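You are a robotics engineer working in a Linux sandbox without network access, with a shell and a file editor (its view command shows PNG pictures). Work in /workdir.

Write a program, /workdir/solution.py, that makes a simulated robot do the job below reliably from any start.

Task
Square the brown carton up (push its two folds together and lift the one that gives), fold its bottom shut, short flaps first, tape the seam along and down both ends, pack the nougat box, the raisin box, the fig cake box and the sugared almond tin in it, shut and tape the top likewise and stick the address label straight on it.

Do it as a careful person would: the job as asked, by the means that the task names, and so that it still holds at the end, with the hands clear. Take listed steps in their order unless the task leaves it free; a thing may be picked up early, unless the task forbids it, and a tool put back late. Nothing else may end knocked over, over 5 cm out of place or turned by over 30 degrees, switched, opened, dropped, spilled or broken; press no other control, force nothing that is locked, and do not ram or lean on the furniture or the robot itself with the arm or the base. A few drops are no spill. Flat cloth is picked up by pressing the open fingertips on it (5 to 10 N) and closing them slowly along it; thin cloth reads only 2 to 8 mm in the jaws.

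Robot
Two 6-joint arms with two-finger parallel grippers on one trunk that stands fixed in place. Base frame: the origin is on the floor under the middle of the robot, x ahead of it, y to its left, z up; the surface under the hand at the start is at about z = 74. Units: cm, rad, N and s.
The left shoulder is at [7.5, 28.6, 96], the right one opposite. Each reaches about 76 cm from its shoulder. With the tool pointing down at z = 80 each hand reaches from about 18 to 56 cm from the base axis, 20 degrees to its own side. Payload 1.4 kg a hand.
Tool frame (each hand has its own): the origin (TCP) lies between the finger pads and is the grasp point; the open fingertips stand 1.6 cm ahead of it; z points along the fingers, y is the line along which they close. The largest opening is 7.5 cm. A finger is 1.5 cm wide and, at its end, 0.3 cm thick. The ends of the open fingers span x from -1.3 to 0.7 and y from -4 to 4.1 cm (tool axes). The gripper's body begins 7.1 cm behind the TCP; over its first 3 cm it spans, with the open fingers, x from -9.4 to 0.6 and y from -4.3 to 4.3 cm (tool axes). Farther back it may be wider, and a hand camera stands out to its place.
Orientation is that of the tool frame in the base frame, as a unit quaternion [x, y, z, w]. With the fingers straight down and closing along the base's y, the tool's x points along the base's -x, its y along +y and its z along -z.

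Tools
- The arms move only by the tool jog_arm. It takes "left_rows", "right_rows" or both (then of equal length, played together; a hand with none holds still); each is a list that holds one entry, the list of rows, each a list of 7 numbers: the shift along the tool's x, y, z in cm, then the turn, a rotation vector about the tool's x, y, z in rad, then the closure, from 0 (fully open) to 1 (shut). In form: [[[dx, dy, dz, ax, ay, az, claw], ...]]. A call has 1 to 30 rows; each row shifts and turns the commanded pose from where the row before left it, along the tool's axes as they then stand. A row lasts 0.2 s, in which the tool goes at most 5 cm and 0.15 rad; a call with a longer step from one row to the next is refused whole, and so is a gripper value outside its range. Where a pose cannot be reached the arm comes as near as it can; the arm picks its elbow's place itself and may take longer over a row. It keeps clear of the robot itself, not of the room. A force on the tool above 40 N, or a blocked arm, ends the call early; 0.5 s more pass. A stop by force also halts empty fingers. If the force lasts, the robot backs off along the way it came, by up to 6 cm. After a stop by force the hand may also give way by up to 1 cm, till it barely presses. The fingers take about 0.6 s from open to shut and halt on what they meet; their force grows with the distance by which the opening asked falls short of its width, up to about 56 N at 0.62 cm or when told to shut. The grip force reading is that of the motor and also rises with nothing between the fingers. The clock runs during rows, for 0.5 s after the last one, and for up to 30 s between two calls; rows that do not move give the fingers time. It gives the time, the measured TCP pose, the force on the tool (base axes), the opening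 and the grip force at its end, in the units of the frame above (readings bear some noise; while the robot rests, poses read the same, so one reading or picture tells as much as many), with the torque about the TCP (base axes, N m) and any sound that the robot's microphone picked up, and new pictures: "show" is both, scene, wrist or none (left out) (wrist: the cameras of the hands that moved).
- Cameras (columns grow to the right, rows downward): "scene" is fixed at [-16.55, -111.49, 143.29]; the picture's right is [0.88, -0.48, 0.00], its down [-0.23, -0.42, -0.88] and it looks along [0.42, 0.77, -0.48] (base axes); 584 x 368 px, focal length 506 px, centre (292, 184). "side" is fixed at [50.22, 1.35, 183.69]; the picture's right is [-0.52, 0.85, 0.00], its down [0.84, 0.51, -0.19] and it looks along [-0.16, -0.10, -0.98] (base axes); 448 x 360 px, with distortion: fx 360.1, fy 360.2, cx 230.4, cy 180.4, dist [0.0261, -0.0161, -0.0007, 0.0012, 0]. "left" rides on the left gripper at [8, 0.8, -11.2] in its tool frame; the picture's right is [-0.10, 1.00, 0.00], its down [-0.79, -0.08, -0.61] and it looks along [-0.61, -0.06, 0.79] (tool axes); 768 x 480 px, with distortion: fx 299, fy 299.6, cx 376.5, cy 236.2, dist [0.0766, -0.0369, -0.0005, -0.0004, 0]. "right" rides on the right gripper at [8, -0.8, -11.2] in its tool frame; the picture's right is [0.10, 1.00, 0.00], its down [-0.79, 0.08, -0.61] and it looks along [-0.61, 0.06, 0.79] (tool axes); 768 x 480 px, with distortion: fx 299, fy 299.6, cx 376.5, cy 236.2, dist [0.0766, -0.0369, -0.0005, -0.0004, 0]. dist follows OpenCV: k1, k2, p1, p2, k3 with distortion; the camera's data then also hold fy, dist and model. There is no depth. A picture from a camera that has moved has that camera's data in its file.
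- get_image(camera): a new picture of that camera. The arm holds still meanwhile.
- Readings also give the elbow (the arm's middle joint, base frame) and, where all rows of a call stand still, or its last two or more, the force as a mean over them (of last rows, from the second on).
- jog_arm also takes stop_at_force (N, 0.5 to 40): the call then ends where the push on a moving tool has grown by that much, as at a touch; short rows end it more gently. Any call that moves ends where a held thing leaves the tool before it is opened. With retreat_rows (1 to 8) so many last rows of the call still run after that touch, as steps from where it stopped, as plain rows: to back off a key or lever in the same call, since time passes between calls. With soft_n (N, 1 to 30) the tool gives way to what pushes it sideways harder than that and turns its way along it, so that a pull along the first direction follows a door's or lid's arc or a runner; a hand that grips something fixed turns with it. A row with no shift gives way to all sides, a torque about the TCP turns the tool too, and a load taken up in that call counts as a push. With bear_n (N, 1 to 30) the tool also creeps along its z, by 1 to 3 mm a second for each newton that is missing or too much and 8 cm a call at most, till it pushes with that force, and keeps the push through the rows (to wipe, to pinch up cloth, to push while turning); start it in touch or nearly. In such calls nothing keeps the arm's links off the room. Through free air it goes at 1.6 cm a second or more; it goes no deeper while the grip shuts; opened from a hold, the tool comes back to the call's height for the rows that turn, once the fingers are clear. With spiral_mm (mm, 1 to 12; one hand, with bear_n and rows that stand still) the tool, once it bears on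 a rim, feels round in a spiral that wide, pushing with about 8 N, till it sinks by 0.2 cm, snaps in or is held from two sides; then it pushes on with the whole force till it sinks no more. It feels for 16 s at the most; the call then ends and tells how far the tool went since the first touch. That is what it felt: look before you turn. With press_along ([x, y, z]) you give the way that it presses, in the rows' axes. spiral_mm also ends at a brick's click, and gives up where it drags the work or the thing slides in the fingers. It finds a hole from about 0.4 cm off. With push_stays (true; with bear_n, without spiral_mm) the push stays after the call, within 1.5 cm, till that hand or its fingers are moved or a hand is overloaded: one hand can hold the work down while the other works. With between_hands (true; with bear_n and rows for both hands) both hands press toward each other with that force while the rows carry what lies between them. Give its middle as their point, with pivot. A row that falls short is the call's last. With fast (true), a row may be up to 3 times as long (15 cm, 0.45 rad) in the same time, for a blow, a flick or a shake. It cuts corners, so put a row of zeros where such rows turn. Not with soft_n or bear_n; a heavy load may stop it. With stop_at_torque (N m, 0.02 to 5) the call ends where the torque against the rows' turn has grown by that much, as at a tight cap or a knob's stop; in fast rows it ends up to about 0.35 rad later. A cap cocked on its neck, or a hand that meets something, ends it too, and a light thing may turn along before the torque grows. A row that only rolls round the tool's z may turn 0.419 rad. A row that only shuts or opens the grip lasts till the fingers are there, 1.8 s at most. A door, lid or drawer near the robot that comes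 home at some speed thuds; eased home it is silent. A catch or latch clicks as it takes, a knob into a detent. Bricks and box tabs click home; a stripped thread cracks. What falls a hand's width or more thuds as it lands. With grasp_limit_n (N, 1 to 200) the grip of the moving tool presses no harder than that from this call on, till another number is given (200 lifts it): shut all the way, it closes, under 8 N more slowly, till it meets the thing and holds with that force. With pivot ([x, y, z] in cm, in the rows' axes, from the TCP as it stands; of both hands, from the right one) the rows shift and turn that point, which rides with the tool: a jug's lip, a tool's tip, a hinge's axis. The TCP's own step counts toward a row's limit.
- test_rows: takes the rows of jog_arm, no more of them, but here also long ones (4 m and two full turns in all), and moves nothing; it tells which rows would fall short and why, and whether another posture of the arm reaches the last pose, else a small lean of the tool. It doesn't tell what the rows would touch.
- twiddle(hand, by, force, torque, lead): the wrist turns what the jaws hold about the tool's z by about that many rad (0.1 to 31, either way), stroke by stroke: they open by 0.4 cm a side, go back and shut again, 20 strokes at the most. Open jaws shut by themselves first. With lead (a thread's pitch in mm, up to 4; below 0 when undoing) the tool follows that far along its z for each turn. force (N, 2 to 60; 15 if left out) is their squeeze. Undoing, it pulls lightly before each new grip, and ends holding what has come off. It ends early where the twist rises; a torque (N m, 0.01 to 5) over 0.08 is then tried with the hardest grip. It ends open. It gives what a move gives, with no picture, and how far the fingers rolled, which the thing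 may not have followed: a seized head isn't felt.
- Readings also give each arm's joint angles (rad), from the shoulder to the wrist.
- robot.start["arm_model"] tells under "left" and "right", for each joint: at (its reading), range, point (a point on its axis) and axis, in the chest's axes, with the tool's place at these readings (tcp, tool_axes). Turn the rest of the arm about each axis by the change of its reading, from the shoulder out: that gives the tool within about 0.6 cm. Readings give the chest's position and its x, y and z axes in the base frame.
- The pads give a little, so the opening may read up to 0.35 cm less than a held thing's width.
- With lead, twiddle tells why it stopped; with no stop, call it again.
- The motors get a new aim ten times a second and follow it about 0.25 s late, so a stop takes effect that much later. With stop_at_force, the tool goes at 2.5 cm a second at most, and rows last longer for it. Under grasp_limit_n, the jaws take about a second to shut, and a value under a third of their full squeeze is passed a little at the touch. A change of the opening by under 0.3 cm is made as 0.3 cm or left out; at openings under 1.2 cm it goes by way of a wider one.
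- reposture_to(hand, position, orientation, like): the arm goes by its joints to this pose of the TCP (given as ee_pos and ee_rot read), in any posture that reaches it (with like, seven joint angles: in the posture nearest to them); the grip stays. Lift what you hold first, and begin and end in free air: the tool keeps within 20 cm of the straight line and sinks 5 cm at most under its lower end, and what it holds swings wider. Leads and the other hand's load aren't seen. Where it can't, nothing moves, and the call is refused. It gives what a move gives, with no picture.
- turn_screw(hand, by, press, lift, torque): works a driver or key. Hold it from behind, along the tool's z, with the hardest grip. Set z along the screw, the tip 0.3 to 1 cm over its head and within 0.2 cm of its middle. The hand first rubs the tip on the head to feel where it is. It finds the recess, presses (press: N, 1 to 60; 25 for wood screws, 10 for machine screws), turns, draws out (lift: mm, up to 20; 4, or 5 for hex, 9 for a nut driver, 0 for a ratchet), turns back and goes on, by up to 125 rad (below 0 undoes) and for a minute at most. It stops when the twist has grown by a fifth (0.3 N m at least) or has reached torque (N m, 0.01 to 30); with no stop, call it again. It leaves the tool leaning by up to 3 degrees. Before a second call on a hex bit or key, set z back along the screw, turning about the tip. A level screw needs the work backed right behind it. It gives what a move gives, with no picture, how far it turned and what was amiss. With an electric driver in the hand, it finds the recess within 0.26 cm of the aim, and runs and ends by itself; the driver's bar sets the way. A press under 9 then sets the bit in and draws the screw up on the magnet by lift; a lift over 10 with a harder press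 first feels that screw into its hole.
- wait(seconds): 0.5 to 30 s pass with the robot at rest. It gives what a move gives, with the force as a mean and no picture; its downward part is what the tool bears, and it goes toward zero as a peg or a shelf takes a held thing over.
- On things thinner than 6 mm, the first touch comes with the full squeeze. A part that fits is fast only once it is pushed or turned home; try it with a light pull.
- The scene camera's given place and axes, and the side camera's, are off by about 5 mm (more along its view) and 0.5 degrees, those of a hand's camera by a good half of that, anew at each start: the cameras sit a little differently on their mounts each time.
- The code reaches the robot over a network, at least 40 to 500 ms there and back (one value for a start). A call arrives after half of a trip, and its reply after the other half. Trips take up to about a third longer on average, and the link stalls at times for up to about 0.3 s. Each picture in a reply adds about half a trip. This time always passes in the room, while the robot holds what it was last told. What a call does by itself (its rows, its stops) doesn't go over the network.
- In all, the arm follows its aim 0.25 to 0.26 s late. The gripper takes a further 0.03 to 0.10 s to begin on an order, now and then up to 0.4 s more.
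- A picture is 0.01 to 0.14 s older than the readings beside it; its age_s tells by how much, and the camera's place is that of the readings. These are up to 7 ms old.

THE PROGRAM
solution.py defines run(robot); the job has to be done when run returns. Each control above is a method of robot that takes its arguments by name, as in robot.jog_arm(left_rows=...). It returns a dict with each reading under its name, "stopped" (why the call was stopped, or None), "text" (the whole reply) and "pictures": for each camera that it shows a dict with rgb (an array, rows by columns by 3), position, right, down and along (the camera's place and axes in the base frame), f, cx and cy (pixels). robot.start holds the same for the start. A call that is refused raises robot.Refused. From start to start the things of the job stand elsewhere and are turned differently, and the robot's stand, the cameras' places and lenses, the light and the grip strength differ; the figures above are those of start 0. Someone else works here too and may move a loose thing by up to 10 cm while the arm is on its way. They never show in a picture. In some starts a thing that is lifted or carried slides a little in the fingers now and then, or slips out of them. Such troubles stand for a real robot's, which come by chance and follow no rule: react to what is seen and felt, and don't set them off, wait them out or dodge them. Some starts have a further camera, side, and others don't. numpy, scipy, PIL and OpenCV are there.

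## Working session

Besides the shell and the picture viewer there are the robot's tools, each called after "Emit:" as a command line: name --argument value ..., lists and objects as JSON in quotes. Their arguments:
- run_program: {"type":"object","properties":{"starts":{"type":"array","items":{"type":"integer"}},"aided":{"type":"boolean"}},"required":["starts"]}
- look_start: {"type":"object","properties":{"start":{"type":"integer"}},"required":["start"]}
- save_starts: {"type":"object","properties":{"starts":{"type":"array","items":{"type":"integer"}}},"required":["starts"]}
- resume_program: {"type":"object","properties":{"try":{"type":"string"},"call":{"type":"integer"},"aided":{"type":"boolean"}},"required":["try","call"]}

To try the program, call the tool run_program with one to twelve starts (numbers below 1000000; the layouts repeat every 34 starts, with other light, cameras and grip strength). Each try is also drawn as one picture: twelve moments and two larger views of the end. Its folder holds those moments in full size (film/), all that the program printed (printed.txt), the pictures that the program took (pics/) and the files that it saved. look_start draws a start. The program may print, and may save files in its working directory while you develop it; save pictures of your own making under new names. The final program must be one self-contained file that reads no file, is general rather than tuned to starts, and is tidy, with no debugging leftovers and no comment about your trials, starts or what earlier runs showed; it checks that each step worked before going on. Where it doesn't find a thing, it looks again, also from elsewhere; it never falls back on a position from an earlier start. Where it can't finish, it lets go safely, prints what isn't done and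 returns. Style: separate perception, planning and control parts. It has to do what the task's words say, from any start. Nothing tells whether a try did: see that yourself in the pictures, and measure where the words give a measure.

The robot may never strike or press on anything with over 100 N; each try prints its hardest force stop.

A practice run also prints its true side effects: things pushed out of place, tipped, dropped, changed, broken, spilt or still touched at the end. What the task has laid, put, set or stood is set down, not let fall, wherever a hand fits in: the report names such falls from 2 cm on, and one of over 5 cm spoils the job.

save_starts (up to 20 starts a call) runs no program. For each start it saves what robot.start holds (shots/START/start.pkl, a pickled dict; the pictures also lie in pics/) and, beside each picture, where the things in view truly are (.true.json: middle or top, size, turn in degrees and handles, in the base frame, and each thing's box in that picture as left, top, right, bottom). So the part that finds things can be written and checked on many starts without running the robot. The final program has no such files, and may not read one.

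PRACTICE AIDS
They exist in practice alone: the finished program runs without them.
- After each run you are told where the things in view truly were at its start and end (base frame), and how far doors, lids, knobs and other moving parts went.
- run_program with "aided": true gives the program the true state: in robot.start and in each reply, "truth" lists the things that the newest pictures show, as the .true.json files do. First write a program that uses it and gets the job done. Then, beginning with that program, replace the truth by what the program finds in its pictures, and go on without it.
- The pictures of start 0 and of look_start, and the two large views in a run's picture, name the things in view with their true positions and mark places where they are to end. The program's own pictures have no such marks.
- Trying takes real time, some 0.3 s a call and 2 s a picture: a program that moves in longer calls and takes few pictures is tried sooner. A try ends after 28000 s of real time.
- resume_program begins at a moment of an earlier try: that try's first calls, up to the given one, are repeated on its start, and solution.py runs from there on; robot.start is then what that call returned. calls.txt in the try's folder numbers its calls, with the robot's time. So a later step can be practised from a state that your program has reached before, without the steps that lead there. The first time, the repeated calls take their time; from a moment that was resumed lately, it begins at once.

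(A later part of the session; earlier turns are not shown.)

```bash
cd /workdir && cat src/d_vision.py src/e_world.py
```

```text
# ======================================================================================================================
# Perception: pictures, and shapes fitted to their edges
# ======================================================================================================================
TABLE_TINT = vec(0.155, 0.25, 5.1)
PAINTS = {
    'brown': lambda a, b, v: (ramp(a + b, 0.48, 0.68), ramp(b - 1.3 * a, -0.2, -0.08), ramp(a, 0.1, 0.2)),
    'tape': lambda a, b, v: (ramp(b, 0.6, 0.8), ramp(a, 0.33, 0.43), ramp(v, 3.4, 3.8)),
    'reel': lambda a, b, v: (ramp(a + b, 0.9, 1.25), ramp(a, 0.3, 0.42)),
    'red': lambda a, b, v: (ramp(a - b, 0.2, 0.55), ramp(b, -0.15, 0.0)),
    'purple': lambda a, b, v: (ramp(a - b, 0.1, 0.5), ramp(b, 0.1, -0.15)),
    'green': lambda a, b, v: (ramp(b - a, 0.2, 0.5), ramp(a, 0.12, -0.1)),
    'gold': lambda a, b, v: (ramp(b - a, 0.25, 0.55), ramp(a, 0.05, 0.15), ramp(a, 0.44, 0.36)),
    'tin': lambda a, b, v: (np.maximum(np.prod(PAINTS['gold'](a, b, v), 0), ramp(b, 0.0, -0.25) * ramp(a, 0.12, -0.05)),),
    'white': lambda a, b, v: (ramp(v, 4.4, 5.1), ramp(a + b, 0.36, 0.22)),
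    'paper': lambda a, b, v: (ramp(v, 4.4, 4.9), ramp(a + b, 0.38, 0.28), ramp(a + b, 0.05, 0.15)),
    'wood': lambda a, b, v: (ramp(v, 4.2, 4.7), ramp(a + b, 0.68, 0.5), ramp(a + b, 0.24, 0.34)),
    'dark': lambda a, b, v: (ramp(v, 4.75, 4.25), ramp(abs(a) + abs(b), 0.5, 0.3)),
}
PRINTED = ('red', 'purple', 'green', 'tin', 'white')


class View:
    """A picture with its camera's model and given pose, and the colours in it."""

    def __init__(self, name, picture):
        self.name = name
        u, _, vt = np.linalg.svd(np.column_stack([picture['right'], picture['down'], picture['along']]))
        self.pose = Pose(picture['position'], u @ vt)
        self.f = vec(picture['f'], picture.get('fy', picture['f']))
        self.c = vec(picture['cx'], picture['cy'])
        self.dist = np.array(picture.get('dist', np.zeros(5)), float)
        log = np.log(cv2.GaussianBlur(np.asarray(picture['rgb'], np.float32), (0, 0), 0.8) + 4)
        self.tint = np.dstack([log[..., 0] - log[..., 1], log[..., 1] - log[..., 2], log.mean(2)])
        self.size = vec(*log.shape[1::-1])
        self.cast, self.paints, self.arms, self.arm_depth = np.zeros(3), {}, [], None

    def project(self, points, pose):
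        """Pixels of the points; those behind the camera or far off its axis get -1000."""
        c = (points - pose.p) @ pose.R
        n = c[..., :2] / np.maximum(c[..., 2:], 1e-6)
        bad = (c[..., 2] < 1.0) | ((n ** 2).sum(-1) > 2.4)
        n[bad] = 0
        k1, k2, p1, p2, k3 = self.dist
        x, y = n[..., 0], n[..., 1]
        r2 = x * x + y * y
        gain = 1 + r2 * (k1 + r2 * (k2 + r2 * k3))
        uv = np.stack([x * gain + 2 * p1 * x * y + p2 * (r2 + 2 * x * x),
                       y * gain + p1 * (r2 + 2 * y * y) + 2 * p2 * x * y], -1) * self.f + self.c
        uv[bad] = -1000
        return uv

    def rays(self, uv, pose):
        K = np.array([[self.f[0], 0, self.c[0]], [0, self.f[1], self.c[1]], [0, 0, 1]])
        n = cv2.undistortPoints(np.array(uv, float).reshape(-1, 1, 2), K, self.dist).reshape(-1, 2)
        return unit(np.c_[n, np.ones(len(n))] @ pose.R.T)

    def inside(self, uv, border=4):
        return ((uv > border) & (uv < self.size - 1 - border)).all(-1)

    def paint(self, name):
        """How surely each pixel has that colour, from 0 to 1; print on it is filled in."""
        if name not in self.paints:
            share = np.minimum.reduce(PAINTS[name](*np.moveaxis(self.tint - self.cast, 2, 0))).astype(np.float32)
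            if name in PRINTED:
                share = cv2.morphologyEx(share, cv2.MORPH_CLOSE, np.ones((7, 7) if self.name in HANDS else (3, 3), np.uint8))
            self.paints[name] = share
        return self.paints[name]

    def hidden(self, uv, distance):
        """Whether an arm may stand at these pixels, nearer than the distance."""
        cell = 6
        if self.arm_depth is None:
            grid = np.stack(np.meshgrid(*(np.arange(cell / 2, n + cell, cell) for n in self.size)), -1)
            ahead = self.pose.p + self.rays(grid, self.pose)
            depth = np.min([np.full(len(ahead), np.inf)] + [block.entry(self.pose.p, ahead) for block in self.arms], 0)
            self.arm_depth = ndimage.minimum_filter(depth.reshape(grid.shape[:2]), 2)
        at = (np.clip(uv, 0, self.size - 1) / cell).astype(int)
        return self.arm_depth[at[..., 1], at[..., 0]] < distance


def pick(image, uv):
    """The image's values at the pixels."""
    flat = uv.reshape(-1, 2).astype(np.float32)
    rows = np.resize(flat, (len(flat) // 1024 + 1, 1024, 2))
    values = cv2.remap(image, rows, None, cv2.INTER_LINEAR, borderMode=cv2.BORDER_REPLICATE)
    return values.reshape(-1, *image.shape[2:])[:len(flat)].reshape(*uv.shape[:-1], *image.shape[2:])


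class Outline:
    """Short pieces of the painted blocks' edges that show from an eye; the outer ones have another colour beyond them."""

    def __init__(self, blocks, eye):
        pieces = [(i, *piece) for i, block in enumerate(blocks) if block.paint for piece in self.pieces(block, eye)]
        self.owner, self.ends, outer = (np.array(column) for column in zip(*pieces))
        ends = self.place(blocks)
        middle = ends.mean(1)
        across = unit(np.cross(ends[:, 1] - ends[:, 0], middle - eye))
        centres = np.array([block.pose.p for block in blocks])[self.owner]
        outward = across * np.sign(((middle - centres) * across).sum(1))[:, None]
        distance = norm(middle - eye)
        shown = np.min([block.entry(eye, middle) for block in blocks], 0) > 1 - 0.25 / distance
        paints = np.array([block.paint or '' for block in blocks])[self.owner]
        beyond = middle + outward * (0.2 + 0.004 * distance[:, None])
        for block in blocks:
            outer &= (paints != block.paint) | np.isinf(block.entry(eye, beyond))
        self.owner, self.ends, self.outer, self.outward, self.paints = (
            column[shown] for column in (self.owner, self.ends, outer, outward, paints))

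    @staticmethod
    def pieces(block, eye):
        normals, offsets, ends, faces = block.form
        facing = (normals @ (block.local(eye) / block.half) > offsets)[faces].sum(1)
        creased = block.half.min() > 0.5 and block.form is BOX
        for (a, b), count in zip(ends * block.half, facing):
            if norm(b - a) > 0.6 and (count == 1 or count == 2 and creased):
                cuts = np.linspace(a, b, math.ceil(norm(b - a) / (2.2 if block.half.max() > 6.6 else 1.3)) + 1)
                for piece in zip(cuts, cuts[1:]):
                    yield piece, count == 1

    def place(self, blocks):
        R, p = np.array([block.pose.R for block in blocks]), np.array([block.pose.p for block in blocks])
        return self.ends @ R[self.owner].transpose(0, 2, 1) + p[self.owner, None]


class Edges:
    """For each piece of outline in a view: how the unknowns move it across itself, and the likeliest edges beside it."""
    CHOICES = 4

    def __init__(self, view, scenes, mix, widest):
        """scenes: the blocks and the camera's pose as believed, then with one unknown changed each; mix weighs these."""
        blocks, pose = scenes[0]
        outline = Outline(blocks, pose.p)
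        points = outline.place(blocks)
        ends, middle = view.project(points, pose), points.mean(1)
        uv, along, distance = ends.mean(1), ends[:, 1] - ends[:, 0], norm(middle - pose.p)
        normal = unit(along[:, ::-1] * (1, -1))
        normal *= np.sign(((view.project(middle + 0.1 * outline.outward, pose) - view.project(middle, pose)) * normal).sum(1))[:, None]
        moved = np.array([view.project(outline.place(b), p).mean(1) for b, p in scenes[1:]]) - uv
        keep = view.inside(ends).all(1) & ~view.hidden(uv, distance + 1) & (norm(along) > 1.5) & (abs(moved) < 200).all((0, 2))
        self.slope = (moved * normal).sum(-1).T[keep] @ mix
        self.uv, self.along, self.normal, self.distance, self.outer, self.paints, self.owner = (
            column[keep] for column in (uv, along, normal, distance, outline.outer, outline.paints, outline.owner))
        self.noise = np.hypot(1.0, 0.15 * view.f[0] / self.distance)
        self.weight = np.minimum(norm(self.along) / 9, 1) * np.where(self.outer, 1, 0.5)
        self.offsets, self.strengths = np.zeros((2, keep.sum(), self.CHOICES))
        if keep.any():
            self.scan(view, np.minimum(widest * norm(self.slope), 90) + 4 * self.noise)

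    def scan(self, view, reach):
        offsets = np.arange(-math.ceil(reach.max()) - 4.0, math.ceil(reach.max()) + 5)
        line = self.uv[:, None] + self.normal[:, None] * offsets[:, None]
        grid = line[:, :, None] + self.along[:, None, None] * np.linspace(-0.4, 0.4, 5)[:, None]
        share = np.zeros(line.shape[:2])
        for paint in set(self.paints):
            share[self.paints == paint] = pick(view.paint(paint), grid[self.paints == paint]).mean(2)
        change = lambda profile: ndimage.gaussian_filter1d(profile, 1.2, axis=1, order=1) * 3.6
        shade = abs(change(pick(view.tint, grid)[..., 2].mean(2))) * ndimage.maximum_filter1d(share, 5, axis=1)
        strength = np.where(self.outer[:, None], np.tanh(-2 * change(share)) * 0.8 + np.tanh(shade / 0.15) * 0.2, np.tanh(shade / 0.15))
        strength *= view.inside(line) & ~view.hidden(line, self.distance[:, None] + 1) & (abs(offsets) < reach[:, None])
        before, here, after = strength[:, :-2], strength[:, 1:-1], strength[:, 2:]
        peaks = np.where((here > before) & (here >= after) & (here > 0.12), here, 0)
        best = np.argsort(-peaks * (1 - 0.3 * abs(offsets[1:-1]) / reach[:, None]), 1)[:, :self.CHOICES]
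        fine = offsets[1:-1] + 0.5 * (after - before) / np.maximum(2 * here - before - after, 1e-6)
        self.offsets, self.strengths = np.take_along_axis(fine, best, 1), np.take_along_axis(peaks, best, 1)

    def matches(self, guesses, window):
        """For each guess and piece: the offset of the edge that suits it best, and how well that does (0 to 1)."""
        fit = self.strengths * np.exp(-0.5 * ((self.offsets - (guesses @ self.slope.T)[..., None]) / window[:, None]) ** 2)
        best = fit.argmax(-1)
        return self.offsets[np.arange(len(window)), best], np.take_along_axis(fit, best[..., None], -1)[..., 0]


class Fit:
    """The unknowns of a scene that best explain the edges in some views, with their covariance and the evidence."""

    def __init__(self, views, scene, mean, cov, starts=48):
        """scene(unknowns) gives the blocks and the pose of each view's camera; mean and cov are what is known before."""
        root, random = np.linalg.cholesky(cov), np.random.default_rng(0)
        state, steps, n = np.zeros(len(mean)), 0.02 * np.sqrt(np.diag(cov)), len(mean)
        for widest, count in ((2.6, starts), (0.8, starts // 4), (0.1, 1)):
            scenes = [scene(mean + root @ state + change) for change in np.r_[[np.zeros(n)], np.diag(steps)]]
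            self.edges = [Edges(view, [(blocks, poses[i]) for blocks, poses in scenes], root / steps[:, None], widest)
                          for i, view in enumerate(views)]
            guesses = random.normal(size=(count, n)) * widest / 2.6 * np.linspace(0, 1.4, count)[:, None]
            for blur in widest * vec(0.2, 0.14, 0.09, 0.06, 0.035, 0.02, 0.01, 0, 0):
                information, pull, scores = self.terms(guesses, blur)
                guesses = np.linalg.solve(information, (pull - state)[..., None])[..., 0]
            information, _, scores = self.terms(guesses, 0)
            scores -= 0.5 * norm(guesses + state) ** 2
            best = scores.argmax()
            state = state + guesses[best]
        self.mean, self.score, self.surprise = mean + root @ state, scores[best], abs(state).max()
        self.cov = root @ np.linalg.inv(np.eye(n) + (information[best] - np.eye(n)) / 4) @ root.T
        self.found = [e.matches(guesses[best][None], 1.5 * e.noise)[1][0] for e in self.edges]

    def terms(self, guesses, blur):
        """The normal equations and the score of each guess, with the edges matched within a window that wide."""
        count, n = guesses.shape
        information, pull, scores = np.tile(np.eye(n), (count, 1, 1)), np.zeros((count, n)), np.zeros(count)
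        for e in self.edges:
            window = np.hypot(e.noise, blur * norm(e.slope))
            offsets, fit = e.matches(guesses, window)
            weight = fit * e.weight / window ** 2
            information += (e.slope.T * weight[:, None]) @ e.slope
            pull += (weight * offsets) @ e.slope
            scores += fit @ e.weight
        return information, pull, scores

    def support(self, name=None):
        """How much of the thing's outer outline was found, and what share that is of what should show."""
        weights = [e.weight * e.outer * (name is None or self.owners[e.owner] == name) for e in self.edges]
        found = sum(w @ f for w, f in zip(weights, self.found))
        return found, found / max(sum(w.sum() for w in weights), 1e-6)

    def shows(self, name):
        amount, share = self.support(name)
        return amount > 5 and share > 0.42


def search(views, poses, blocks, places, yaws, count=4):
    """Unlike poses (x, y, yaw) at which the tops of the blocks, given about the origin, best suit the colours seen."""
    probes = []
    for block in (block for block in blocks if block.paint):
        lid = Block(block.pose @ Pose(Z * block.half[2]), (*2 * block.half[:2], 0.02), block.paint, block.form)
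        rim = np.array([np.mean(piece, 0) for piece, _ in Outline.pieces(lid, lid.pose @ (500 * Z))])
        rim = rim[::math.ceil(len(rim) / (16 + len(rim) / 4))]
        outward = unit((rim / lid.half) ** (9 if block.form is BOX else 1) * (1, 1, 0))
        probes.append((block.paint, lid.pose @ np.stack([rim - outward * min(1.5, lid.half[:2].min()), rim + outward * 1.8], 1)))
    places = np.c_[places, np.zeros(len(places))]
    middle = probes[0][1].mean((0, 1))
    if norm(middle[:2]) < 3:
        ring = [places + middle + d for d in (0, 1.5 * X, -1.5 * X, 1.5 * Y, -1.5 * Y)]
        seen = [pick(view.paint(probes[0][0]), uv) * view.inside(uv)
                for view, pose in zip(views, poses) for uv in (view.project(points, pose) for points in ring)]
        places = places[np.argsort(-np.sum(seen, 0))[:int(150 + 3 * np.prod(blocks[0].half[:2]))]]
    total, shown = np.zeros((2, len(yaws), len(places)))
    for i, yaw in enumerate(yaws):
        for paint, pairs in probes:
            points = places[:, None, None] + pairs @ rot(Z, yaw).T
            for view, pose in zip(views, poses):
                uv = view.project(points, pose)
                visible = (view.inside(uv) & ~view.hidden(uv, norm(points - pose.p))).all(-1)
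                total[i] += (pick(view.paint(paint), uv) @ (1, -1) * visible).sum(1)
                shown[i] += visible.sum(1)
    scores, found = total / (shown + sum(len(pairs) for _, pairs in probes)), []
    while len(found) < count and scores.max() > (0.5 * found[0][0] if found else 0.05):
        i, j = np.unravel_index(scores.argmax(), scores.shape)
        found.append((scores[i, j], vec(*places[j, :2], yaws[i])))
        scores[np.ix_(abs(wrap(np.array(yaws) - yaws[i])) < 21, norm(places - places[j]) < 4)] = 0
    return [numbers for _, numbers in found]


# ======================================================================================================================
# Perception: where the things are, and how far the hands and cameras are from their readings
# ======================================================================================================================
class Belief:
    """Named groups of numbers with their means and their joint covariance."""

    def __init__(self):
        self.mean, self.cov, self.slots = np.zeros(0), np.zeros((0, 0)), {}

    def __getitem__(self, name):
        return self.mean[self.slots[name]]

    def set(self, name, mean, spread):
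        """Forgets what was known of the group and begins anew."""
        if name not in self.slots or len(self.slots[name]) != len(mean):
            self.slots[name] = np.arange(len(mean)) + len(self.mean)
            self.mean, self.cov = np.pad(self.mean, (0, len(mean))), np.pad(self.cov, (0, len(mean)))
        at = self.slots[name]
        self.mean[at], self.cov[at], self.cov[:, at] = mean, 0, 0
        self.loosen(name, spread)

    def loosen(self, name, spread):
        self.cov[self.slots[name], self.slots[name]] += np.square(spread)

    def spread(self, name):
        return np.sqrt(np.diag(self.cov)[self.slots[name]])

    def rows(self, name, slope=None):
        """The rows that give the group, or a linear function of it, from all the numbers."""
        rows = np.eye(len(self.mean))[self.slots[name]]
        return rows if slope is None else slope @ rows

    def revise(self, rows, before, change, after):
        """A function of the numbers (plus noise) had the covariance before; it has now shifted and has that after."""
        gain = np.linalg.solve(before, rows @ self.cov).T
        self.mean, self.cov = self.mean + gain @ change, self.cov + gain @ (after - before) @ gain.T


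def hand_slope(hand, read):
    """Shift and turn of the tool for a unit of each flaw: six joints' zeros, the arm's foot shifted and tilted."""
    axes, origins, _ = joint_axes(hand, solve_arm(hand, read)[0])
    axes, origins = np.r_[axes, [X, Y]], np.r_[origins, origins[:1], origins[:1]]
    return np.r_[np.c_[np.cross(axes, read.p - origins).T, np.eye(3)], np.c_[axes.T, np.zeros((3, 3))]]


class World:
    """The things on the table, each a shape with some unknown numbers (x, y and yaw first), and the robot's flaws."""
    WOBBLE = vec(0.2, 0.2, 0.2, 0.007, 0.007, 0.007)
    SLIDE = vec(0.5, 0.08, 0.5, 0.012, 0.06, 0.012)

    def __init__(self):
        self.belief, self.shapes, self.held, self.casts = Belief(), {}, {}, {}
        self.floor = TABLE + FEEDER_HEIGHT + 1
        for name in ('scene', 'side'):
            self.belief.set(name, np.zeros(6), [0.6] * 3 + [0.009] * 3)
        for hand, side in zip(HANDS, (1, -1)):
            self.belief.set(hand + ' camera', np.zeros(6), [0.25] * 3 + [0.005] * 3)
            self.belief.set(hand, np.zeros(11), (0.015, 0.015, 0.015, 0.05, 0.04, 0.05, 0.012, 0.012, 1.3, 1.3, 1.3))
            for x, y, tilt in ((35, 25, 0), (45, 0, 30)):
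                rows = self.belief.rows(hand, hand_slope(hand, Pose((x, y * side, 85), down(-20 * side, tilt)))[:3])
                before, noise = rows @ self.belief.cov @ rows.T, 0.7 ** 2 * np.eye(3)
                self.belief.revise(rows, before, np.zeros(3), before @ np.linalg.solve(before + noise, noise))

    def tool(self, hand, read):
        """Where the tool is when it reads so."""
        return read.nudged(hand_slope(hand, read) @ self.belief[hand])

    def reading(self, hand, pose):
        """What the tool reads when it is there."""
        read = pose
        for _ in range(2):
            read = pose.nudged(-hand_slope(hand, read) @ self.belief[hand])
        return read

    def camera(self, view):
        """The camera's pose, the rows that give its shift and turn from the flaws, and its spread beyond that."""
        if view.name not in HANDS:
            return view.pose.nudged(self.belief[view.name]), self.belief.rows(view.name), self.WOBBLE / 8
        hand, tool = view.name, self.tool(view.name, view.tool)
        pose = tool @ (view.tool.inv() @ view.pose).nudged(self.belief[hand + ' camera'])
        carry = np.eye(6)
        carry[:3, 3:] = np.cross(np.eye(3), pose.p - tool.p).T
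        rows = self.belief.rows(hand, carry @ hand_slope(hand, view.tool))
        return pose, rows + self.belief.rows(hand + ' camera', np.kron(np.eye(2), tool.R)), self.WOBBLE

    def put(self, name, shape, numbers, spread):
        self.shapes[name] = shape
        self.held.pop(name, None)
        self.belief.set(name, numbers, spread)

    def expect(self, name, place=None, spread=0.6, shape=None, rest=None):
        """The thing has come to about that place, or may have shifted; it may have another shape and further numbers."""
        place = place or self.place(name)
        rest = self.rest(name) if rest is None else rest
        turn = 1.0 if name == TIN else 3 * spread
        self.put(name, shape or self.shapes[name], (*place.p[:2], place.yaw, *rest), (spread, spread, turn, *np.full(len(rest), 3.0)))

    def bent(self, flaps, spread=10.0):
        """The standing carton's flaps (number: angle) have been bent."""
        for flap, angle in flaps.items():
            at = self.belief.slots['carton'][4 + flap]
            self.belief.mean[at], self.belief.cov[at, at] = angle, self.belief.cov[at, at] + spread ** 2

    def take(self, name, hand, grip):
        """The thing rides on a tool, whose pose from it is the grip; its numbers are now how it has slid, in tool axes."""
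        self.held[name] = hand, grip
        self.belief.set(name, np.zeros(6), self.SLIDE / 2)

    def remove(self, name):
        self.shapes.pop(name, None)
        self.held.pop(name, None)

    def place(self, name, numbers=None):
        """The thing's pose on the table or, if it is held, from the tool."""
        numbers = self.belief[name] if numbers is None else numbers
        return Pose().nudged(numbers) @ self.held[name][1].inv() if name in self.held else on_table(*numbers[:3])

    def rest(self, name, numbers=None):
        """The thing's numbers beyond its place: for the carton its shear and, if it stands, its flaps' angles."""
        return (self.belief[name] if numbers is None else numbers)[6 if name in self.held else 3:]

    def blocks_of(self, name, numbers=None):
        return self.shapes[name](self.place(name, numbers), *self.rest(name, numbers))

    def blocks(self, *save):
        """The blocks of all that stands on the table, save the named things."""
        return [block for name in self.shapes if name not in (*save, *self.held, 'table') for block in self.blocks_of(name)]

    def balance(self, view):
        """Takes the camera's colour cast from what the view shows of the table."""
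        cast = self.casts.get(view.name, np.zeros(3))
        points = np.stack(np.meshgrid(np.arange(30, 70, 1.5), np.arange(-60, 42, 1.5), TABLE), -1).reshape(-1, 3)
        uv = view.project(points, self.camera(view)[0])
        tints = pick(view.tint, uv[view.inside(uv) & ~view.hidden(uv, 999)]) - TABLE_TINT
        for width in (0.2, 0.08):
            bare = (abs((tints - cast)[:, :2].sum(1)) < width) & (tints[:, 2] > -0.5)
            if bare.sum() > 150:
                cast = np.median(tints[bare], 0)
        view.cast = self.casts[view.name] = cast

    def fit(self, views, names):
        """Fits the named things and the cameras to the views; gives the fit, which learn() takes over."""
        poses, camera_rows, wobbles = zip(*map(self.camera, views))
        cuts = np.cumsum([len(self.belief[name]) for name in names] + [6] * len(views))
        rows = np.vstack([self.belief.rows(name) for name in names] + list(camera_rows))
        mean = np.concatenate([self.belief[name] for name in names] + [np.zeros(6 * len(views))])
        cov = rows @ self.belief.cov @ rows.T + np.diag(np.concatenate([np.full(cuts[len(names) - 1], 0.002), *wobbles]) ** 2)
        rest = [Block(b.pose, 2 * b.half, None, b.form) for b in self.blocks(*names)]
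        mounts = {v.name: (i, poses[i].inv() @ self.tool(v.name, v.tool)) for i, v in enumerate(views) if v.name in HANDS}
        built = {}

        def scene(numbers):
            groups = np.split(numbers, cuts[:-1])
            cameras, blocks = [p.nudged(v) for p, v in zip(poses, groups[len(names):])], []
            for name, group in zip(names, groups):
                key = (name, *group)
                if key not in built:
                    built[key] = self.blocks_of(name, group)
                if name in self.held:
                    i, mount = mounts[self.held[name][0]]
                    blocks += [block.moved(cameras[i] @ mount) for block in built[key]]
                else:
                    blocks += built[key]
            return blocks + rest, cameras

        fit = Fit(views, scene, mean, cov)
        fit.owners = np.array([name for name in names for _ in self.blocks_of(name)])
        fit.numbers = dict(zip(names, np.split(fit.mean, cuts)))
        fit.revision = rows, cov, fit.mean - mean, fit.cov
        return fit

    def learn(self, fit):
        self.belief.revise(*fit.revision)

    def spare(self, points):
        """How far the points lie within the table's near and left edges."""
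        return ((self.place('table').inv() @ points)[..., :2] * (1, -1)).min(-1)

    def places(self, name):
        """The places, a centimetre apart, where the thing may be."""
        grid = np.stack(np.meshgrid(np.arange(14.0, 92), np.arange(-85.0, 70), TABLE + 1), -1).reshape(-1, 3)
        if name == 'table':
            return grid[(grid[:, 0] < 45) & (grid[:, 1] > 20), :2]
        if 'table' in self.shapes:
            grid = grid[self.spare(grid) > 0]
        for block in self.blocks(name):
            grid = grid[block.distance(grid) > 1]
        return grid[:, :2]

    def update(self, views, name, guesses=()):
        """Fits a thing as expected, or as in one of the guesses (arguments of expect), and farther off if it does not
        show well so; what the hands that look hold is fitted with it. Gives the fit if the thing shows."""
        held = [thing for thing, (hand, _) in self.held.items() if hand in [view.name for view in views]]
        for thing in held:
            self.belief.loosen(thing, self.SLIDE)
        before, tries = (self.belief, self.shapes[name]), []
        shifts = [reach * vec(*cos_sin(way), 0) for reach, count in ((0, 1), (4.5, 5), (9, 9)) for way in np.arange(count) * 360 / count]
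        for shift in (None, *shifts):
            for guess in guesses or [None]:
                self.belief, self.shapes[name] = copy.deepcopy(before[0]), before[1]
                if guess:
                    self.expect(name, *guess)
                if shift is not None:
                    self.belief.mean[self.belief.slots[name][:3]] += shift
                    self.belief.loosen(name, np.r_[2, 2, 7 * (name != TIN), np.full(len(self.rest(name)), 6)])
                fit = self.fit(views, [name, *held])
                amount, share = fit.support(name)
                tries.append((amount * share * (1 if shift is not None else 1.15), share, fit, self.belief, self.shapes[name]))
            _, share, fit, self.belief, self.shapes[name] = max(tries, key=lambda tried: tried[0])
            if share > (0.6 if shift is None else 0.5):
                break
        if not fit.shows(name):
            self.belief, self.shapes[name] = before
            return None
        self.learn(fit)
        return fit

    def colour(self, views, paint, points):
        """The share of the points, over the views that show them, that have the colour; None if too few show."""
        shares = []
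        for view in views:
            pose = self.camera(view)[0]
            uv = view.project(points, pose)
            distance = norm(points - pose.p)
            clear = np.min([block.entry(pose.p, points) for block in self.blocks()], 0) > 1 - 0.6 / distance
            shares += list(pick(view.paint(paint), uv)[view.inside(uv) & ~view.hidden(uv, distance) & clear])
        return float(np.mean(shares)) if len(shares) > len(points) / 5 else None

    def find(self, views, name):
        """Looks for a thing all over the table; True if it is there."""
        shape, likeness, yaws, twins = LOOKS[name]
        spread = (1.5, 1.5, 1.0 if len(yaws) == 1 else 6.0)
        tries = []
        for numbers in search(views, [self.camera(view)[0] for view in views], likeness(on_table(0, 0)), self.places(name), yaws):
            for twin in twins:
                self.put(name, shape, numbers + (0, 0, twin), spread)
                tries.append((self.fit(views, [name]), numbers + (0, 0, twin)))
        tries = [(fit, numbers) for fit, numbers in tries if fit.shows(name)]
        self.shapes.pop(name, None)
        if tries:
            fit, numbers = max(tries, key=lambda tried: tried[0].score * tried[0].support(name)[1])
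            self.put(name, shape, numbers, spread)
            self.learn(fit)
        return bool(tries)


def flat_likeness(middle):
    return [Block(middle @ Pose(Z * 0.5), (24.4, 37.2, 1), 'brown')]


def tin_likeness(foot):
    size = GOODS[TIN][0]
    return [Block(foot @ Pose(Z * size[2] / 2), size, 'gold', DRUM)]


# For each thing: its shape, the likeness that is searched for, the yaws to try, and turns that leave the likeness alike.
LOOKS = {
    'carton': (lying_carton, flat_likeness, range(-90, 90, 6), (0, 180)),
    'table': (table_blocks, table_blocks, [0], [0]),
    'gun': (gun_blocks, gun_blocks, range(-180, 180, 10), [0]),
    'poster': (poster_blocks, poster_blocks, range(-24, 25, 6), [0]),
    'feeder': (feeder_blocks, feeder_blocks, range(-60, 61, 12), [0]),
    **{name: (partial(goods_blocks, name), partial(goods_blocks, name), range(-90, 90, 12), [0]) for name in GOODS},
    TIN: (partial(goods_blocks, TIN), tin_likeness, [0], [0]),
}
```

```bash
cd /workdir && cat src/f_room.py src/h_rig.py src/i_eyes.py
```

```text
# ======================================================================================================================
# Planning: room to move
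# ======================================================================================================================
TRUNK = Block(Pose((-3, 0, 60)), (36, 82, 54))


def other(hand):
    return HANDS[hand == 'left']


def tip_at(point, R, own=TIP):
    """The tool pose with that orientation which has the fingertips, or another point of its own, at the point."""
    return Pose(np.asarray(point, float) - R @ own, R)


class Push(Pose):
    """A tool pose at which the tool is to exert a force (base axes) at a point of its own."""

    def __init__(self, pose, force=(0, 0, 0), own=TIP):
        super().__init__(pose.p, pose.R)
        self.force, self.own = np.array(force, float), np.array(own, float)


def strain(hand, pose):
    """How far the soft joints must be led past the pose for its push, short of where the arm would count as blocked."""
    if not isinstance(pose, Push):
        return np.zeros(6)
    axes, origins, _ = joint_axes(hand, solve_arm(hand, pose)[0])
    levers = np.cross(axes, pose @ pose.own - origins)
    lead = levers @ pose.force / JOINT_STIFFNESS
    return lead * min(1.0, 9.8 / max(norm(lead @ levers), 1e-6))


def arms_apart(left, right):
    """The room that the robot's own guard sees between its arms, for pairs of postures."""
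    own = np.array([(-0.4, 0, -1, 1.0), (-3.6, 0, -5.6, 2.6), (-3.5, 0, -10.5, 4.6)])
    (a, r), (b, _) = arm_balls('left', left, own), arm_balls('right', right, own)
    r = r + (0, 0, 0, 0.5, 0.7, 0.8, 0, 0, 0)
    return (norm(a[:, :, None] - b[:, None]) - r[:, None] - r).min((1, 2))


def distances(blocks, points):
    """From the points to each block, along a new last axis."""
    R, p, half = (np.array(column) for column in zip(*((b.pose.R, b.pose.p, b.half) for b in blocks)))
    drum = np.array([b.form is DRUM for b in blocks])
    local = (points @ np.hstack(R)).reshape(*points.shape[:-1], -1, 3) - np.einsum('ki,kij->kj', p, R)
    d = abs(local) - half
    d[..., drum, :2] = (norm(local[..., drum, :2]) - half[drum, 0])[..., None] * (1, 0) - (0, 99)
    return norm(np.maximum(d, 0)) + np.minimum(d.max(-1), 0)


class Room:
    """The room of an arm, and of the balls that ride on its tool; postures are joint angles as they read."""

    def __init__(self, world, hand, own, blocks=(), balls=None):
        flaws = world.belief[hand]
        self.hand, self.own, self.blocks, self.others = hand, own, list(blocks), balls
        self.zeros, self.floor = flaws[:6], world.floor
        self.foot = Pose(ARM_BASE[hand] + flaws[8:], from_rotvec((*flaws[6:8], 0))) @ Pose(-ARM_BASE[hand])

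    def posture(self, pose):
        """The posture for a tool pose, and its least margin to a joint's end or to full stretch once it pushes."""
        q, stretch = solve_arm(self.hand, self.foot.inv() @ pose)
        led = q - self.zeros + strain(self.hand, pose)
        return q - self.zeros, min((led - JOINT_LOW).min(), (JOINT_HIGH - led).min(), stretch)

    def balls(self, q):
        centres, radii = arm_balls(self.hand, q + self.zeros, self.own)
        return self.foot @ centres, radii

    def trunk_gaps(self, q):
        """For each posture: the room to the trunk and to the arm's own shoulder."""
        centres, radii = arm_balls(self.hand, q, hand_balls(0))
        trunk = TRUNK.distance(centres) - radii - 1.0
        trunk[:, 0] -= 4.4
        return np.c_[trunk.min(1), (norm(centres - ARM_BASE[self.hand]) - radii - 8)[:, :-4].min(1)]

    def gaps(self, q):
        """For each posture: the room to the trunk, the shoulder, the table, each block and the other balls."""
        centres, radii = self.balls(q)
        d = [centres[..., 2:] - self.floor]
        if self.blocks:
            d.append(distances(self.blocks, centres))
        if self.others is not None:
            d.append((norm(centres[:, :, None] - self.others[0]) - self.others[1]).min(-1, keepdims=True) - 2.0)
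        return np.c_[self.trunk_gaps(q), (np.concatenate(d, -1) - radii[:, None]).min(1)]

    def route(self, start, goal, spare):
        """Postures from start to goal that keep the spare room, save near ends that have less; None if none are found."""
        ends = np.array([start, goal])
        spare = np.r_[np.minimum(spare, (1.0, 1.0, 3.0)), np.full(self.gaps(ends).shape[1] - 3, spare)]
        slack = np.minimum(self.gaps(ends) - 0.3, spare)
        weight = vec(40, 40, 30, 22, 18, 12)
        length = lambda a, b: norm((a - b) * weight)

        def advance(a, b):
            q = np.linspace(a, b, int(length(a, b) / 1.2) + 2)
            need = np.minimum(spare, (slack + 0.2 * length(q[:, None], ends)[..., None]).min(1))
            hit = np.flatnonzero((self.gaps(q) < need).any(1))
            return q[max(hit[0] - 2, 0)] if len(hit) else b

        if advance(start, goal) is goal:
            return [start, goal]
        random, trees = np.random.default_rng(1), [[[start]], [[goal]]]
        nearest = lambda tree, q: tree[length(np.array([branch[-1] for branch in tree]), q).argmin()]
        for i in range(700):
            a, b = trees if i % 2 else trees[::-1]
            q = a[random.integers(len(a))][-1] + random.normal(size=6) / weight * random.choice([2, 5, 12])
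            q = np.clip(q, JOINT_LOW + vec(1, 1, 5, 1, 1, 1) * 0.1, JOINT_HIGH - 0.1)
            branch = nearest(a, q)
            q = advance(branch[-1], q)
            if length(q, branch[-1]) > 1:
                a.append(branch + [q])
                branch = nearest(b, q)
                met = advance(branch[-1], q)
                if met is q:
                    path = a[-1] + branch[::-1]
                    return shortened(path if i % 2 else path[::-1], lambda p, q: advance(p, q) is q, random)
                if length(met, branch[-1]) > 2:
                    b.append(branch + [met])
        return None

    def paced(self, path):
        """Tool readings, a row apart, along a path of postures; slower at its ends and where there is little room."""
        q = np.concatenate([np.linspace(a, b, 24, endpoint=False) for a, b in zip(path, path[1:])] + [path[-1:]])
        poses = [tool_pose(self.hand, angles) for angles in q]
        steps = np.c_[[a.gap(b) for a, b in zip(poses, poses[1:])], abs(np.diff(q, axis=0)).max(1)] / (4, 0.135, 0.16)
        cost = np.r_[0, np.cumsum(steps.max(1) / np.clip(self.gaps(q[1:])[:, 2:].min(1) / 6, 0.35, 1) + 1e-9)]
        marks = np.cumsum(np.r_[0.5, np.ones(max(math.ceil(cost[-1]) - 1, 0)), 0.5])
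        at = marks / marks[-1] * cost[-1]
        return [tool_pose(self.hand, angles) for angles in np.array([np.interp(at, cost, joint) for joint in q.T]).T]


def shortened(path, free, random):
    for _ in range(50):
        i, j = np.sort(random.uniform(0, len(path) - 1, 2))
        a, b = (path[int(t)] + (path[int(t) + 1] - path[int(t)]) * (t % 1) for t in (i, j))
        if int(j) > int(i) and free(a, b):
            path = path[:int(i) + 1] + [a, b] + path[int(j) + 1:]
    return path


# ======================================================================================================================
# Control: the arms and the cameras
# ======================================================================================================================
class Trouble(Exception):
    """A step has not gone as it should."""


def check(condition, trouble):
    if not condition:
        raise Trouble(trouble)


class Aim:
    """What an arm is asked for in one row: a reading, the joints' lead for its push, and the closure."""

    def __init__(self, pose, lead, claw):
        self.pose, self.lead, self.claw = pose, lead, claw
        self.command, self.drift, self.trim = pose, np.zeros(6), np.zeros(3)


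class Arm:
    """One arm's readings, and the commands that bring its soft, rubbing joints where they are wanted."""

    def __init__(self, hand):
        self.hand, self.aim, self.point = hand, None, TIP
        self.weight, self.weight_at, self.load = 0.0, TIP, np.zeros((0, 4))

    def read(self, reply):
        self.at = Pose(reply[self.hand + '_ee_pos'], Rotation.from_quat(reply[self.hand + '_ee_rot']).as_matrix())
        self.force, self.gap = np.array(reply[self.hand + '_contact_force'], float), reply[self.hand + '_finger_gap']
        if self.aim is None:
            self.aim = Aim(self.at, np.zeros(6), float(np.clip(1 - self.gap / FULL_GAP, 0, 1)))

    def carry(self, weight=0.0, at=TIP, balls=np.zeros((0, 4))):
        self.weight, self.weight_at, self.load = weight, at, balls

    def forget(self):
        """The robot has set its command to where the tool is."""
        self.aim = Aim(self.at, np.zeros(6), self.aim.claw)

    @property
    def error(self):
        """From the fingertips, or the point that works, to where it should be."""
        return self.aim.pose @ self.point - self.at @ self.point

    def command(self, aims):
        """Works out each aim's command, which leads the joints by their friction, the load and the push."""
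        last, q_last = self.aim, solve_arm(self.hand, self.aim.pose)[0]
        for aim_ in aims:
            q = solve_arm(self.hand, aim_.pose)[0]
            aim_.drift = np.clip(last.drift + (q - q_last) / 0.004, -1, 1)
            aim_.trim = last.trim * math.exp(-norm(aim_.pose.p - last.pose.p) / 15)
            friction = vec(0.004, 0.006 + 0.0002 * norm((aim_.pose.p - ARM_BASE[self.hand])[:2]), 0.009, 0.007, 0.008, 0.006)
            lead = friction * aim_.drift + aim_.lead + strain(self.hand, Push(aim_.pose, Z * self.weight, self.weight_at))
            aim_.command = (tool_pose(self.hand, q + lead) @ tool_pose(self.hand, q).inv() @ aim_.pose).shifted(aim_.trim)
            last, q_last = aim_, q
        return aims


class Rig:
    """Both arms and the cameras. Poses are the true ones; the world knows how they read."""

    def __init__(self, robot, world):
        self.robot, self.world, self.heard = robot, world, ''
        self.arms = {hand: Arm(hand) for hand in HANDS}
        self.take(robot.start)
        pictures = robot.start['pictures']
        self.fixed_cameras = [name for name in pictures if name not in HANDS]
        self.mounts = {hand: View(hand, pictures[hand]).pose.inv() @ self.arms[hand].at for hand in HANDS}

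    def take(self, reply):
        if 'left_ee_pos' in reply:
            for arm in self.arms.values():
                arm.read(reply)
        self.heard += str(reply.get('heard') or '')
        return reply

    def call(self, name, **arguments):
        try:
            return self.take(getattr(self.robot, name)(**arguments))
        except self.robot.Refused as refusal:
            raise Trouble(f'the robot refused a call ({refusal})') from None

    def wait(self, seconds):
        self.call('wait', seconds=seconds)

    def view(self, name, picture=None):
        """A new picture of that camera, or a given one, made ready for fitting."""
        view = View(name, picture or self.call('get_image', camera=name)['pictures'][name])
        view.arms = [block for hand in HANDS for block in arm_blocks(hand, self.at(hand), self.arms[hand].gap)]
        if name in HANDS:
            view.tool = view.pose @ self.mounts[name]
            seen_from = view.tool @ self.at(name).inv()
            view.arms = [block.moved(seen_from) for block in view.arms]
        self.world.balance(view)
        return view

    def at(self, hand):
        return self.world.tool(hand, self.arms[hand].at)

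    def goal(self, hand):
        return self.world.tool(hand, self.arms[hand].aim.pose)

    def gap(self, hand):
        return self.arms[hand].gap

    def move(self, left=None, right=None, speed=8.0, rest=1, **options):
        """Follows waypoints: each a pose or push, a closure, or a pair of both. Then rests for some rows."""
        ways = {hand: way if isinstance(way, list) else [way] for hand, way in zip(HANDS, (left, right)) if way is not None}
        tracks = {hand: [self.arms[hand].aim] for hand in ways}
        for i in range(max(map(len, ways.values()))):
            ends = {hand: self.next_aim(hand, tracks[hand][-1], way[i] if i < len(way) else ()) for hand, way in ways.items()}
            count = math.ceil(max(self.rows_between(tracks[hand][-1], end, speed) for hand, end in ends.items()))
            for hand, end in ends.items():
                start = tracks[hand][-1]
                tracks[hand] += [Aim(start.pose.toward(end.pose, t), start.lead + (end.lead - start.lead) * t, end.claw)
                                 for t in np.linspace(0, 1, count + 1)[1:]]
        self.play({hand: track[1:] for hand, track in tracks.items()}, rest, options)

    def both(self, stances, **how):
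        self.move([stance['left'] for stance in stances], [stance['right'] for stance in stances], **how)

    def next_aim(self, hand, last, waypoint):
        pose, lead, claw = last.pose, last.lead, last.claw
        for part in waypoint if isinstance(waypoint, tuple) else (waypoint,):
            if isinstance(part, Pose):
                pose, lead = self.world.reading(hand, part), strain(hand, part)
            else:
                claw = float(part)
        return Aim(pose, lead, claw)

    @staticmethod
    def rows_between(start, end, speed):
        distance, angle = start.pose.gap(end.pose)
        return max(1, 5 * distance / speed - 1e-6, angle / 0.1, abs(end.lead - start.lead).max() / 0.02)

    def play(self, tracks, rest, options):
        """Sends the aims as rows, both hands' together, in calls of 30 at most."""
        tracks = {hand: self.arms[hand].command(track + [copy.copy(track[-1]) for _ in range(rest)]) for hand, track in tracks.items()}
        steps, last = [], {hand: self.arms[hand].aim for hand in tracks}
        for aims in (dict(zip(tracks, row)) for row in zip(*tracks.values())):
            count = math.ceil(max(1, *(np.max(last[hand].command.gap(aims[hand].command) / vec(4.9, 0.148)) for hand in aims)))
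            for t in np.linspace(0, 1, count + 1)[1:]:
                steps.append({hand: copy.copy(aims[hand]) for hand in aims})
                for hand in aims:
                    steps[-1][hand].command = last[hand].command.toward(aims[hand].command, t)
            last = aims
        for part in np.array_split(steps, math.ceil(len(steps) / 30)):
            self.jog(part, options)

    def jog(self, steps, options):
        rows = {}
        for hand in steps[0]:
            aims = [self.arms[hand].aim] + [step[hand] for step in steps]
            changes = [(a.command.inv() @ b.command, b.claw) for a, b in zip(aims, aims[1:])]
            rows[hand + '_rows'] = [[[*map(float, d.p), *map(float, rotvec(d.R)), claw] for d, claw in changes]]
        reply = self.call('jog_arm', **rows, **options)
        for hand, aim_ in steps[-1].items():
            self.arms[hand].aim = aim_
        short = {hand: norm(self.arms[hand].error) for hand in steps[0] if hand + ' hand out of reach' in reply['text']}
        for hand in HANDS if reply['stopped'] else short:
            self.arms[hand].forget()
        check(not reply['stopped'], reply['stopped'])
        check(max(short.values(), default=0) < 2.5, 'a hand fell short of its goal')

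    def grip(self, force, *hands):
        """Shuts the jaws."""
        self.move(**dict.fromkeys(hands, 1), rest=6, grasp_limit_n=force)

    def settle(self, *hands, within=0.15, tries=2):
        """In free air: trims the commands till the tools stand at their goals."""
        for _ in range(tries):
            off = [hand for hand in hands if within < norm(self.arms[hand].error) < 2.2]
            for hand in off:
                self.arms[hand].aim.trim = self.arms[hand].aim.trim + self.arms[hand].error
            if off:
                self.move(**dict.fromkeys(off, ()))

    def reach(self, speed=6.0, **ways):
        """Moves through free air and settles."""
        self.move(**ways, speed=speed)
        self.settle(*ways)

    def track(self, tries=3, within=0.5, speed=6.0, **goals):
        """In touch: goes to the goals and leans the commands on till the tools are there; gives the error left."""
        for _ in range(tries):
            self.move(**goals, speed=speed)
            error = max(norm(self.arms[hand].error) for hand in goals)
            for hand in goals:
                self.arms[hand].aim.trim = self.arms[hand].aim.trim + 0.8 * self.arms[hand].error
            if error < within:
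                break
        return error

    def lift(self, height, *hands):
        """Stops pushing, where the tools have got to, and raises them."""
        for hand in hands:
            self.arms[hand].aim.trim = np.zeros(3)
        self.move(**{hand: [self.at(hand).shifted(Z * z) for z in (0.4, height)] for hand in hands})

    def room(self, hand, gap=None, save=()):
        """The arm's room among the things, save the named ones, and beside the other arm."""
        balls = lambda arm, least: np.r_[hand_balls(max(arm.gap, least)), arm.load]
        idle = Room(self.world, other(hand), balls(self.arms[other(hand)], 0))
        centres, radii = idle.balls(solve_arm(other(hand), self.arms[other(hand)].at)[0])
        return Room(self.world, hand, balls(self.arms[hand], gap or 0), self.world.blocks(*save), (centres[0], radii))

    def travel(self, hand, goal, claw=None, save=()):
        """Goes to the goal by a way that keeps clear of everything."""
        arm = self.arms[hand]
        claw = arm.aim.claw if claw is None else claw
        room = self.room(hand, FULL_GAP * (1 - claw), save)
        read = self.world.reading(hand, goal)
        start, (end, stretch) = solve_arm(hand, arm.aim.pose)[0], solve_arm(hand, read)
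        check(min(stretch, *(end - JOINT_LOW), *(JOINT_HIGH - end)) > 0, f'the {hand} hand cannot reach its place')
        path = next(filter(None, (room.route(start, end, spare) for spare in (5, 3, 1.5, 0.6))), None)
        check(path, f'there is no way for the {hand} hand')
        self.play({hand: [Aim(pose, np.zeros(6), claw) for pose in room.paced(path)]}, 1, {})

    def feel(self, hand, way, reach):
        """Creeps along a line till something holds the tool back, and gives the pose on the line at which it does."""
        arm, start, idle = self.arms[hand], self.goal(hand), self.arms[hand].force
        for gone in np.arange(0.25, reach, 0.25):
            if arm.error @ way < 0.36:
                arm.aim.trim = arm.aim.trim + 0.7 * (arm.error - way * (arm.error @ way))
            self.move(**{hand: start.shifted(way * gone)}, speed=2.5)
            if arm.error @ way > 0.6 or (idle - arm.force) @ way > 3.5:
                return self.goal(hand).shifted(-way * (arm.error @ way))
        raise Trouble(f'the {hand} hand felt nothing')

    def skim(self, hand, way, reach, hover):
        """Touches the table, then creeps along just over it; gives the pose at which an edge stops it, or None."""
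        arm = self.arms[hand]
        self.settle(hand)
        idle, gone = arm.force, 0.0
        start = self.feel(hand, -Z, 3.0).shifted(Z * hover)
        self.move(**{hand: [start.shifted(Z * 0.8), start.shifted(Z * 0.15)]}, speed=4)
        for _ in range(math.ceil(reach / 0.3) + 6):
            load, error = arm.force - idle, start.shifted(way * gone) @ TIP - self.at(hand) @ TIP
            if load[2] > 4 and error[2] > 0.12:
                arm.aim.trim = arm.aim.trim + Z * 0.3
            elif gone > 0.5 and (error @ way > 0.7 or -load @ way > 3.5):
                return start.shifted(way * (gone - error @ way))
            else:
                arm.aim.trim = arm.aim.trim + Z * 0.7 * (error[2] if gone else error[2] + 0.1)
                gone += 0.3
            if gone > reach:
                break
            self.move(**{hand: start.shifted(way * gone)}, speed=2.5)
        return None


def look_pose(hand, x, y, z, yaw, tilt, roll):
    """A pose of the left hand from which it looks over the table, or the like one of the right hand."""
    side = 1 if hand == 'left' else -1
    return tip_at((x, side * (y + 4) - 4, z), down(side * yaw, tilt) @ rot(Z, side * roll))


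class Eyes:
    """Takes pictures, from the places that it takes, and brings the world up to date with them."""
    REST = (28, 30, 101, -15, 18, 0)
    ROUNDS = ([(36, 28, 97, 0, 8, 0), (38, 24, 95, -20, 20, 70), (47, 14, 95, -22, 42, 0), (40, 18, 96, -10, 15, -70), REST],
              [(46, 36, 99, 5, 30, 0), (44, 8, 99, -25, 25, -40), (32, 14, 97, -20, 2, 30), REST])

    def __init__(self, rig, world):
        self.rig, self.world = rig, world

    def rest(self, *hands):
        for hand in hands:
            if not self.resting(hand):
                self.rig.travel(hand, look_pose(hand, *self.REST))

    def resting(self, hand):
        return norm(self.rig.goal(hand).p - look_pose(hand, *self.REST).p) < 2

    def views(self, *hands):
        return [self.rig.view(name) for name in (*hands, *self.rig.fixed_cameras)]

    def see(self, name, *hands, guesses=()):
        """Looks at a thing with these hands' cameras and the fixed ones; gives the views, or None if it does not show."""
        world, views = self.world, self.views(*hands)
        if world.update(views, name, guesses):
            return views
        shape, numbers = world.shapes[name], world.belief[name]
        if shape is LOOKS[name][0] and len(numbers) == 3:
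            if world.find(views, name):
                return views
            world.put(name, shape, numbers, np.full(3, 2.0))
        return None

    def seek(self, name, guesses=()):
        """Looks for a thing from one place after another, with the hands that are empty."""
        hands = [hand for hand in HANDS if not self.rig.arms[hand].weight]
        for look in (self.REST, *self.ROUNDS[0][:-1], *self.ROUNDS[1][:-1]):
            for hand in hands:
                with contextlib.suppress(Trouble):
                    self.rig.travel(hand, look_pose(hand, *look[:2], max(look[2], 101), *look[3:]), 0)
            if self.see(name, *hands, guesses=guesses):
                return
        raise Trouble(f'the {name} is not to be seen')

    def survey(self):
        """Finds all the things, and on the way learns how far the hands are from their readings."""
        rig, world = self.rig, self.world
        first = [rig.view(name, picture) for name, picture in rig.robot.start['pictures'].items()]
        for name in ('carton', 'table', 'poster'):
            world.find(first, name)
        for looks in self.ROUNDS:
            views = {hand: [] for hand in HANDS}
            for look in looks:
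                for hand in HANDS[::-1]:
                    rig.travel(hand, look_pose(hand, *look), 0)
                    views[hand].append(rig.view(hand))
                if world.shapes:
                    world.learn(world.fit([views[hand][-1] for hand in HANDS], list(world.shapes)))
            fixed = self.views()
            for name in (name for name in LOOKS if name not in world.shapes):
                world.find(views['left' if name in ('table', 'feeder', *GOODS) else 'right'] + fixed, name)
            if len(world.shapes) == len(LOOKS):
                world.floor = TABLE
                return
        raise Trouble('not found: ' + ', '.join(name for name in LOOKS if name not in world.shapes))
```

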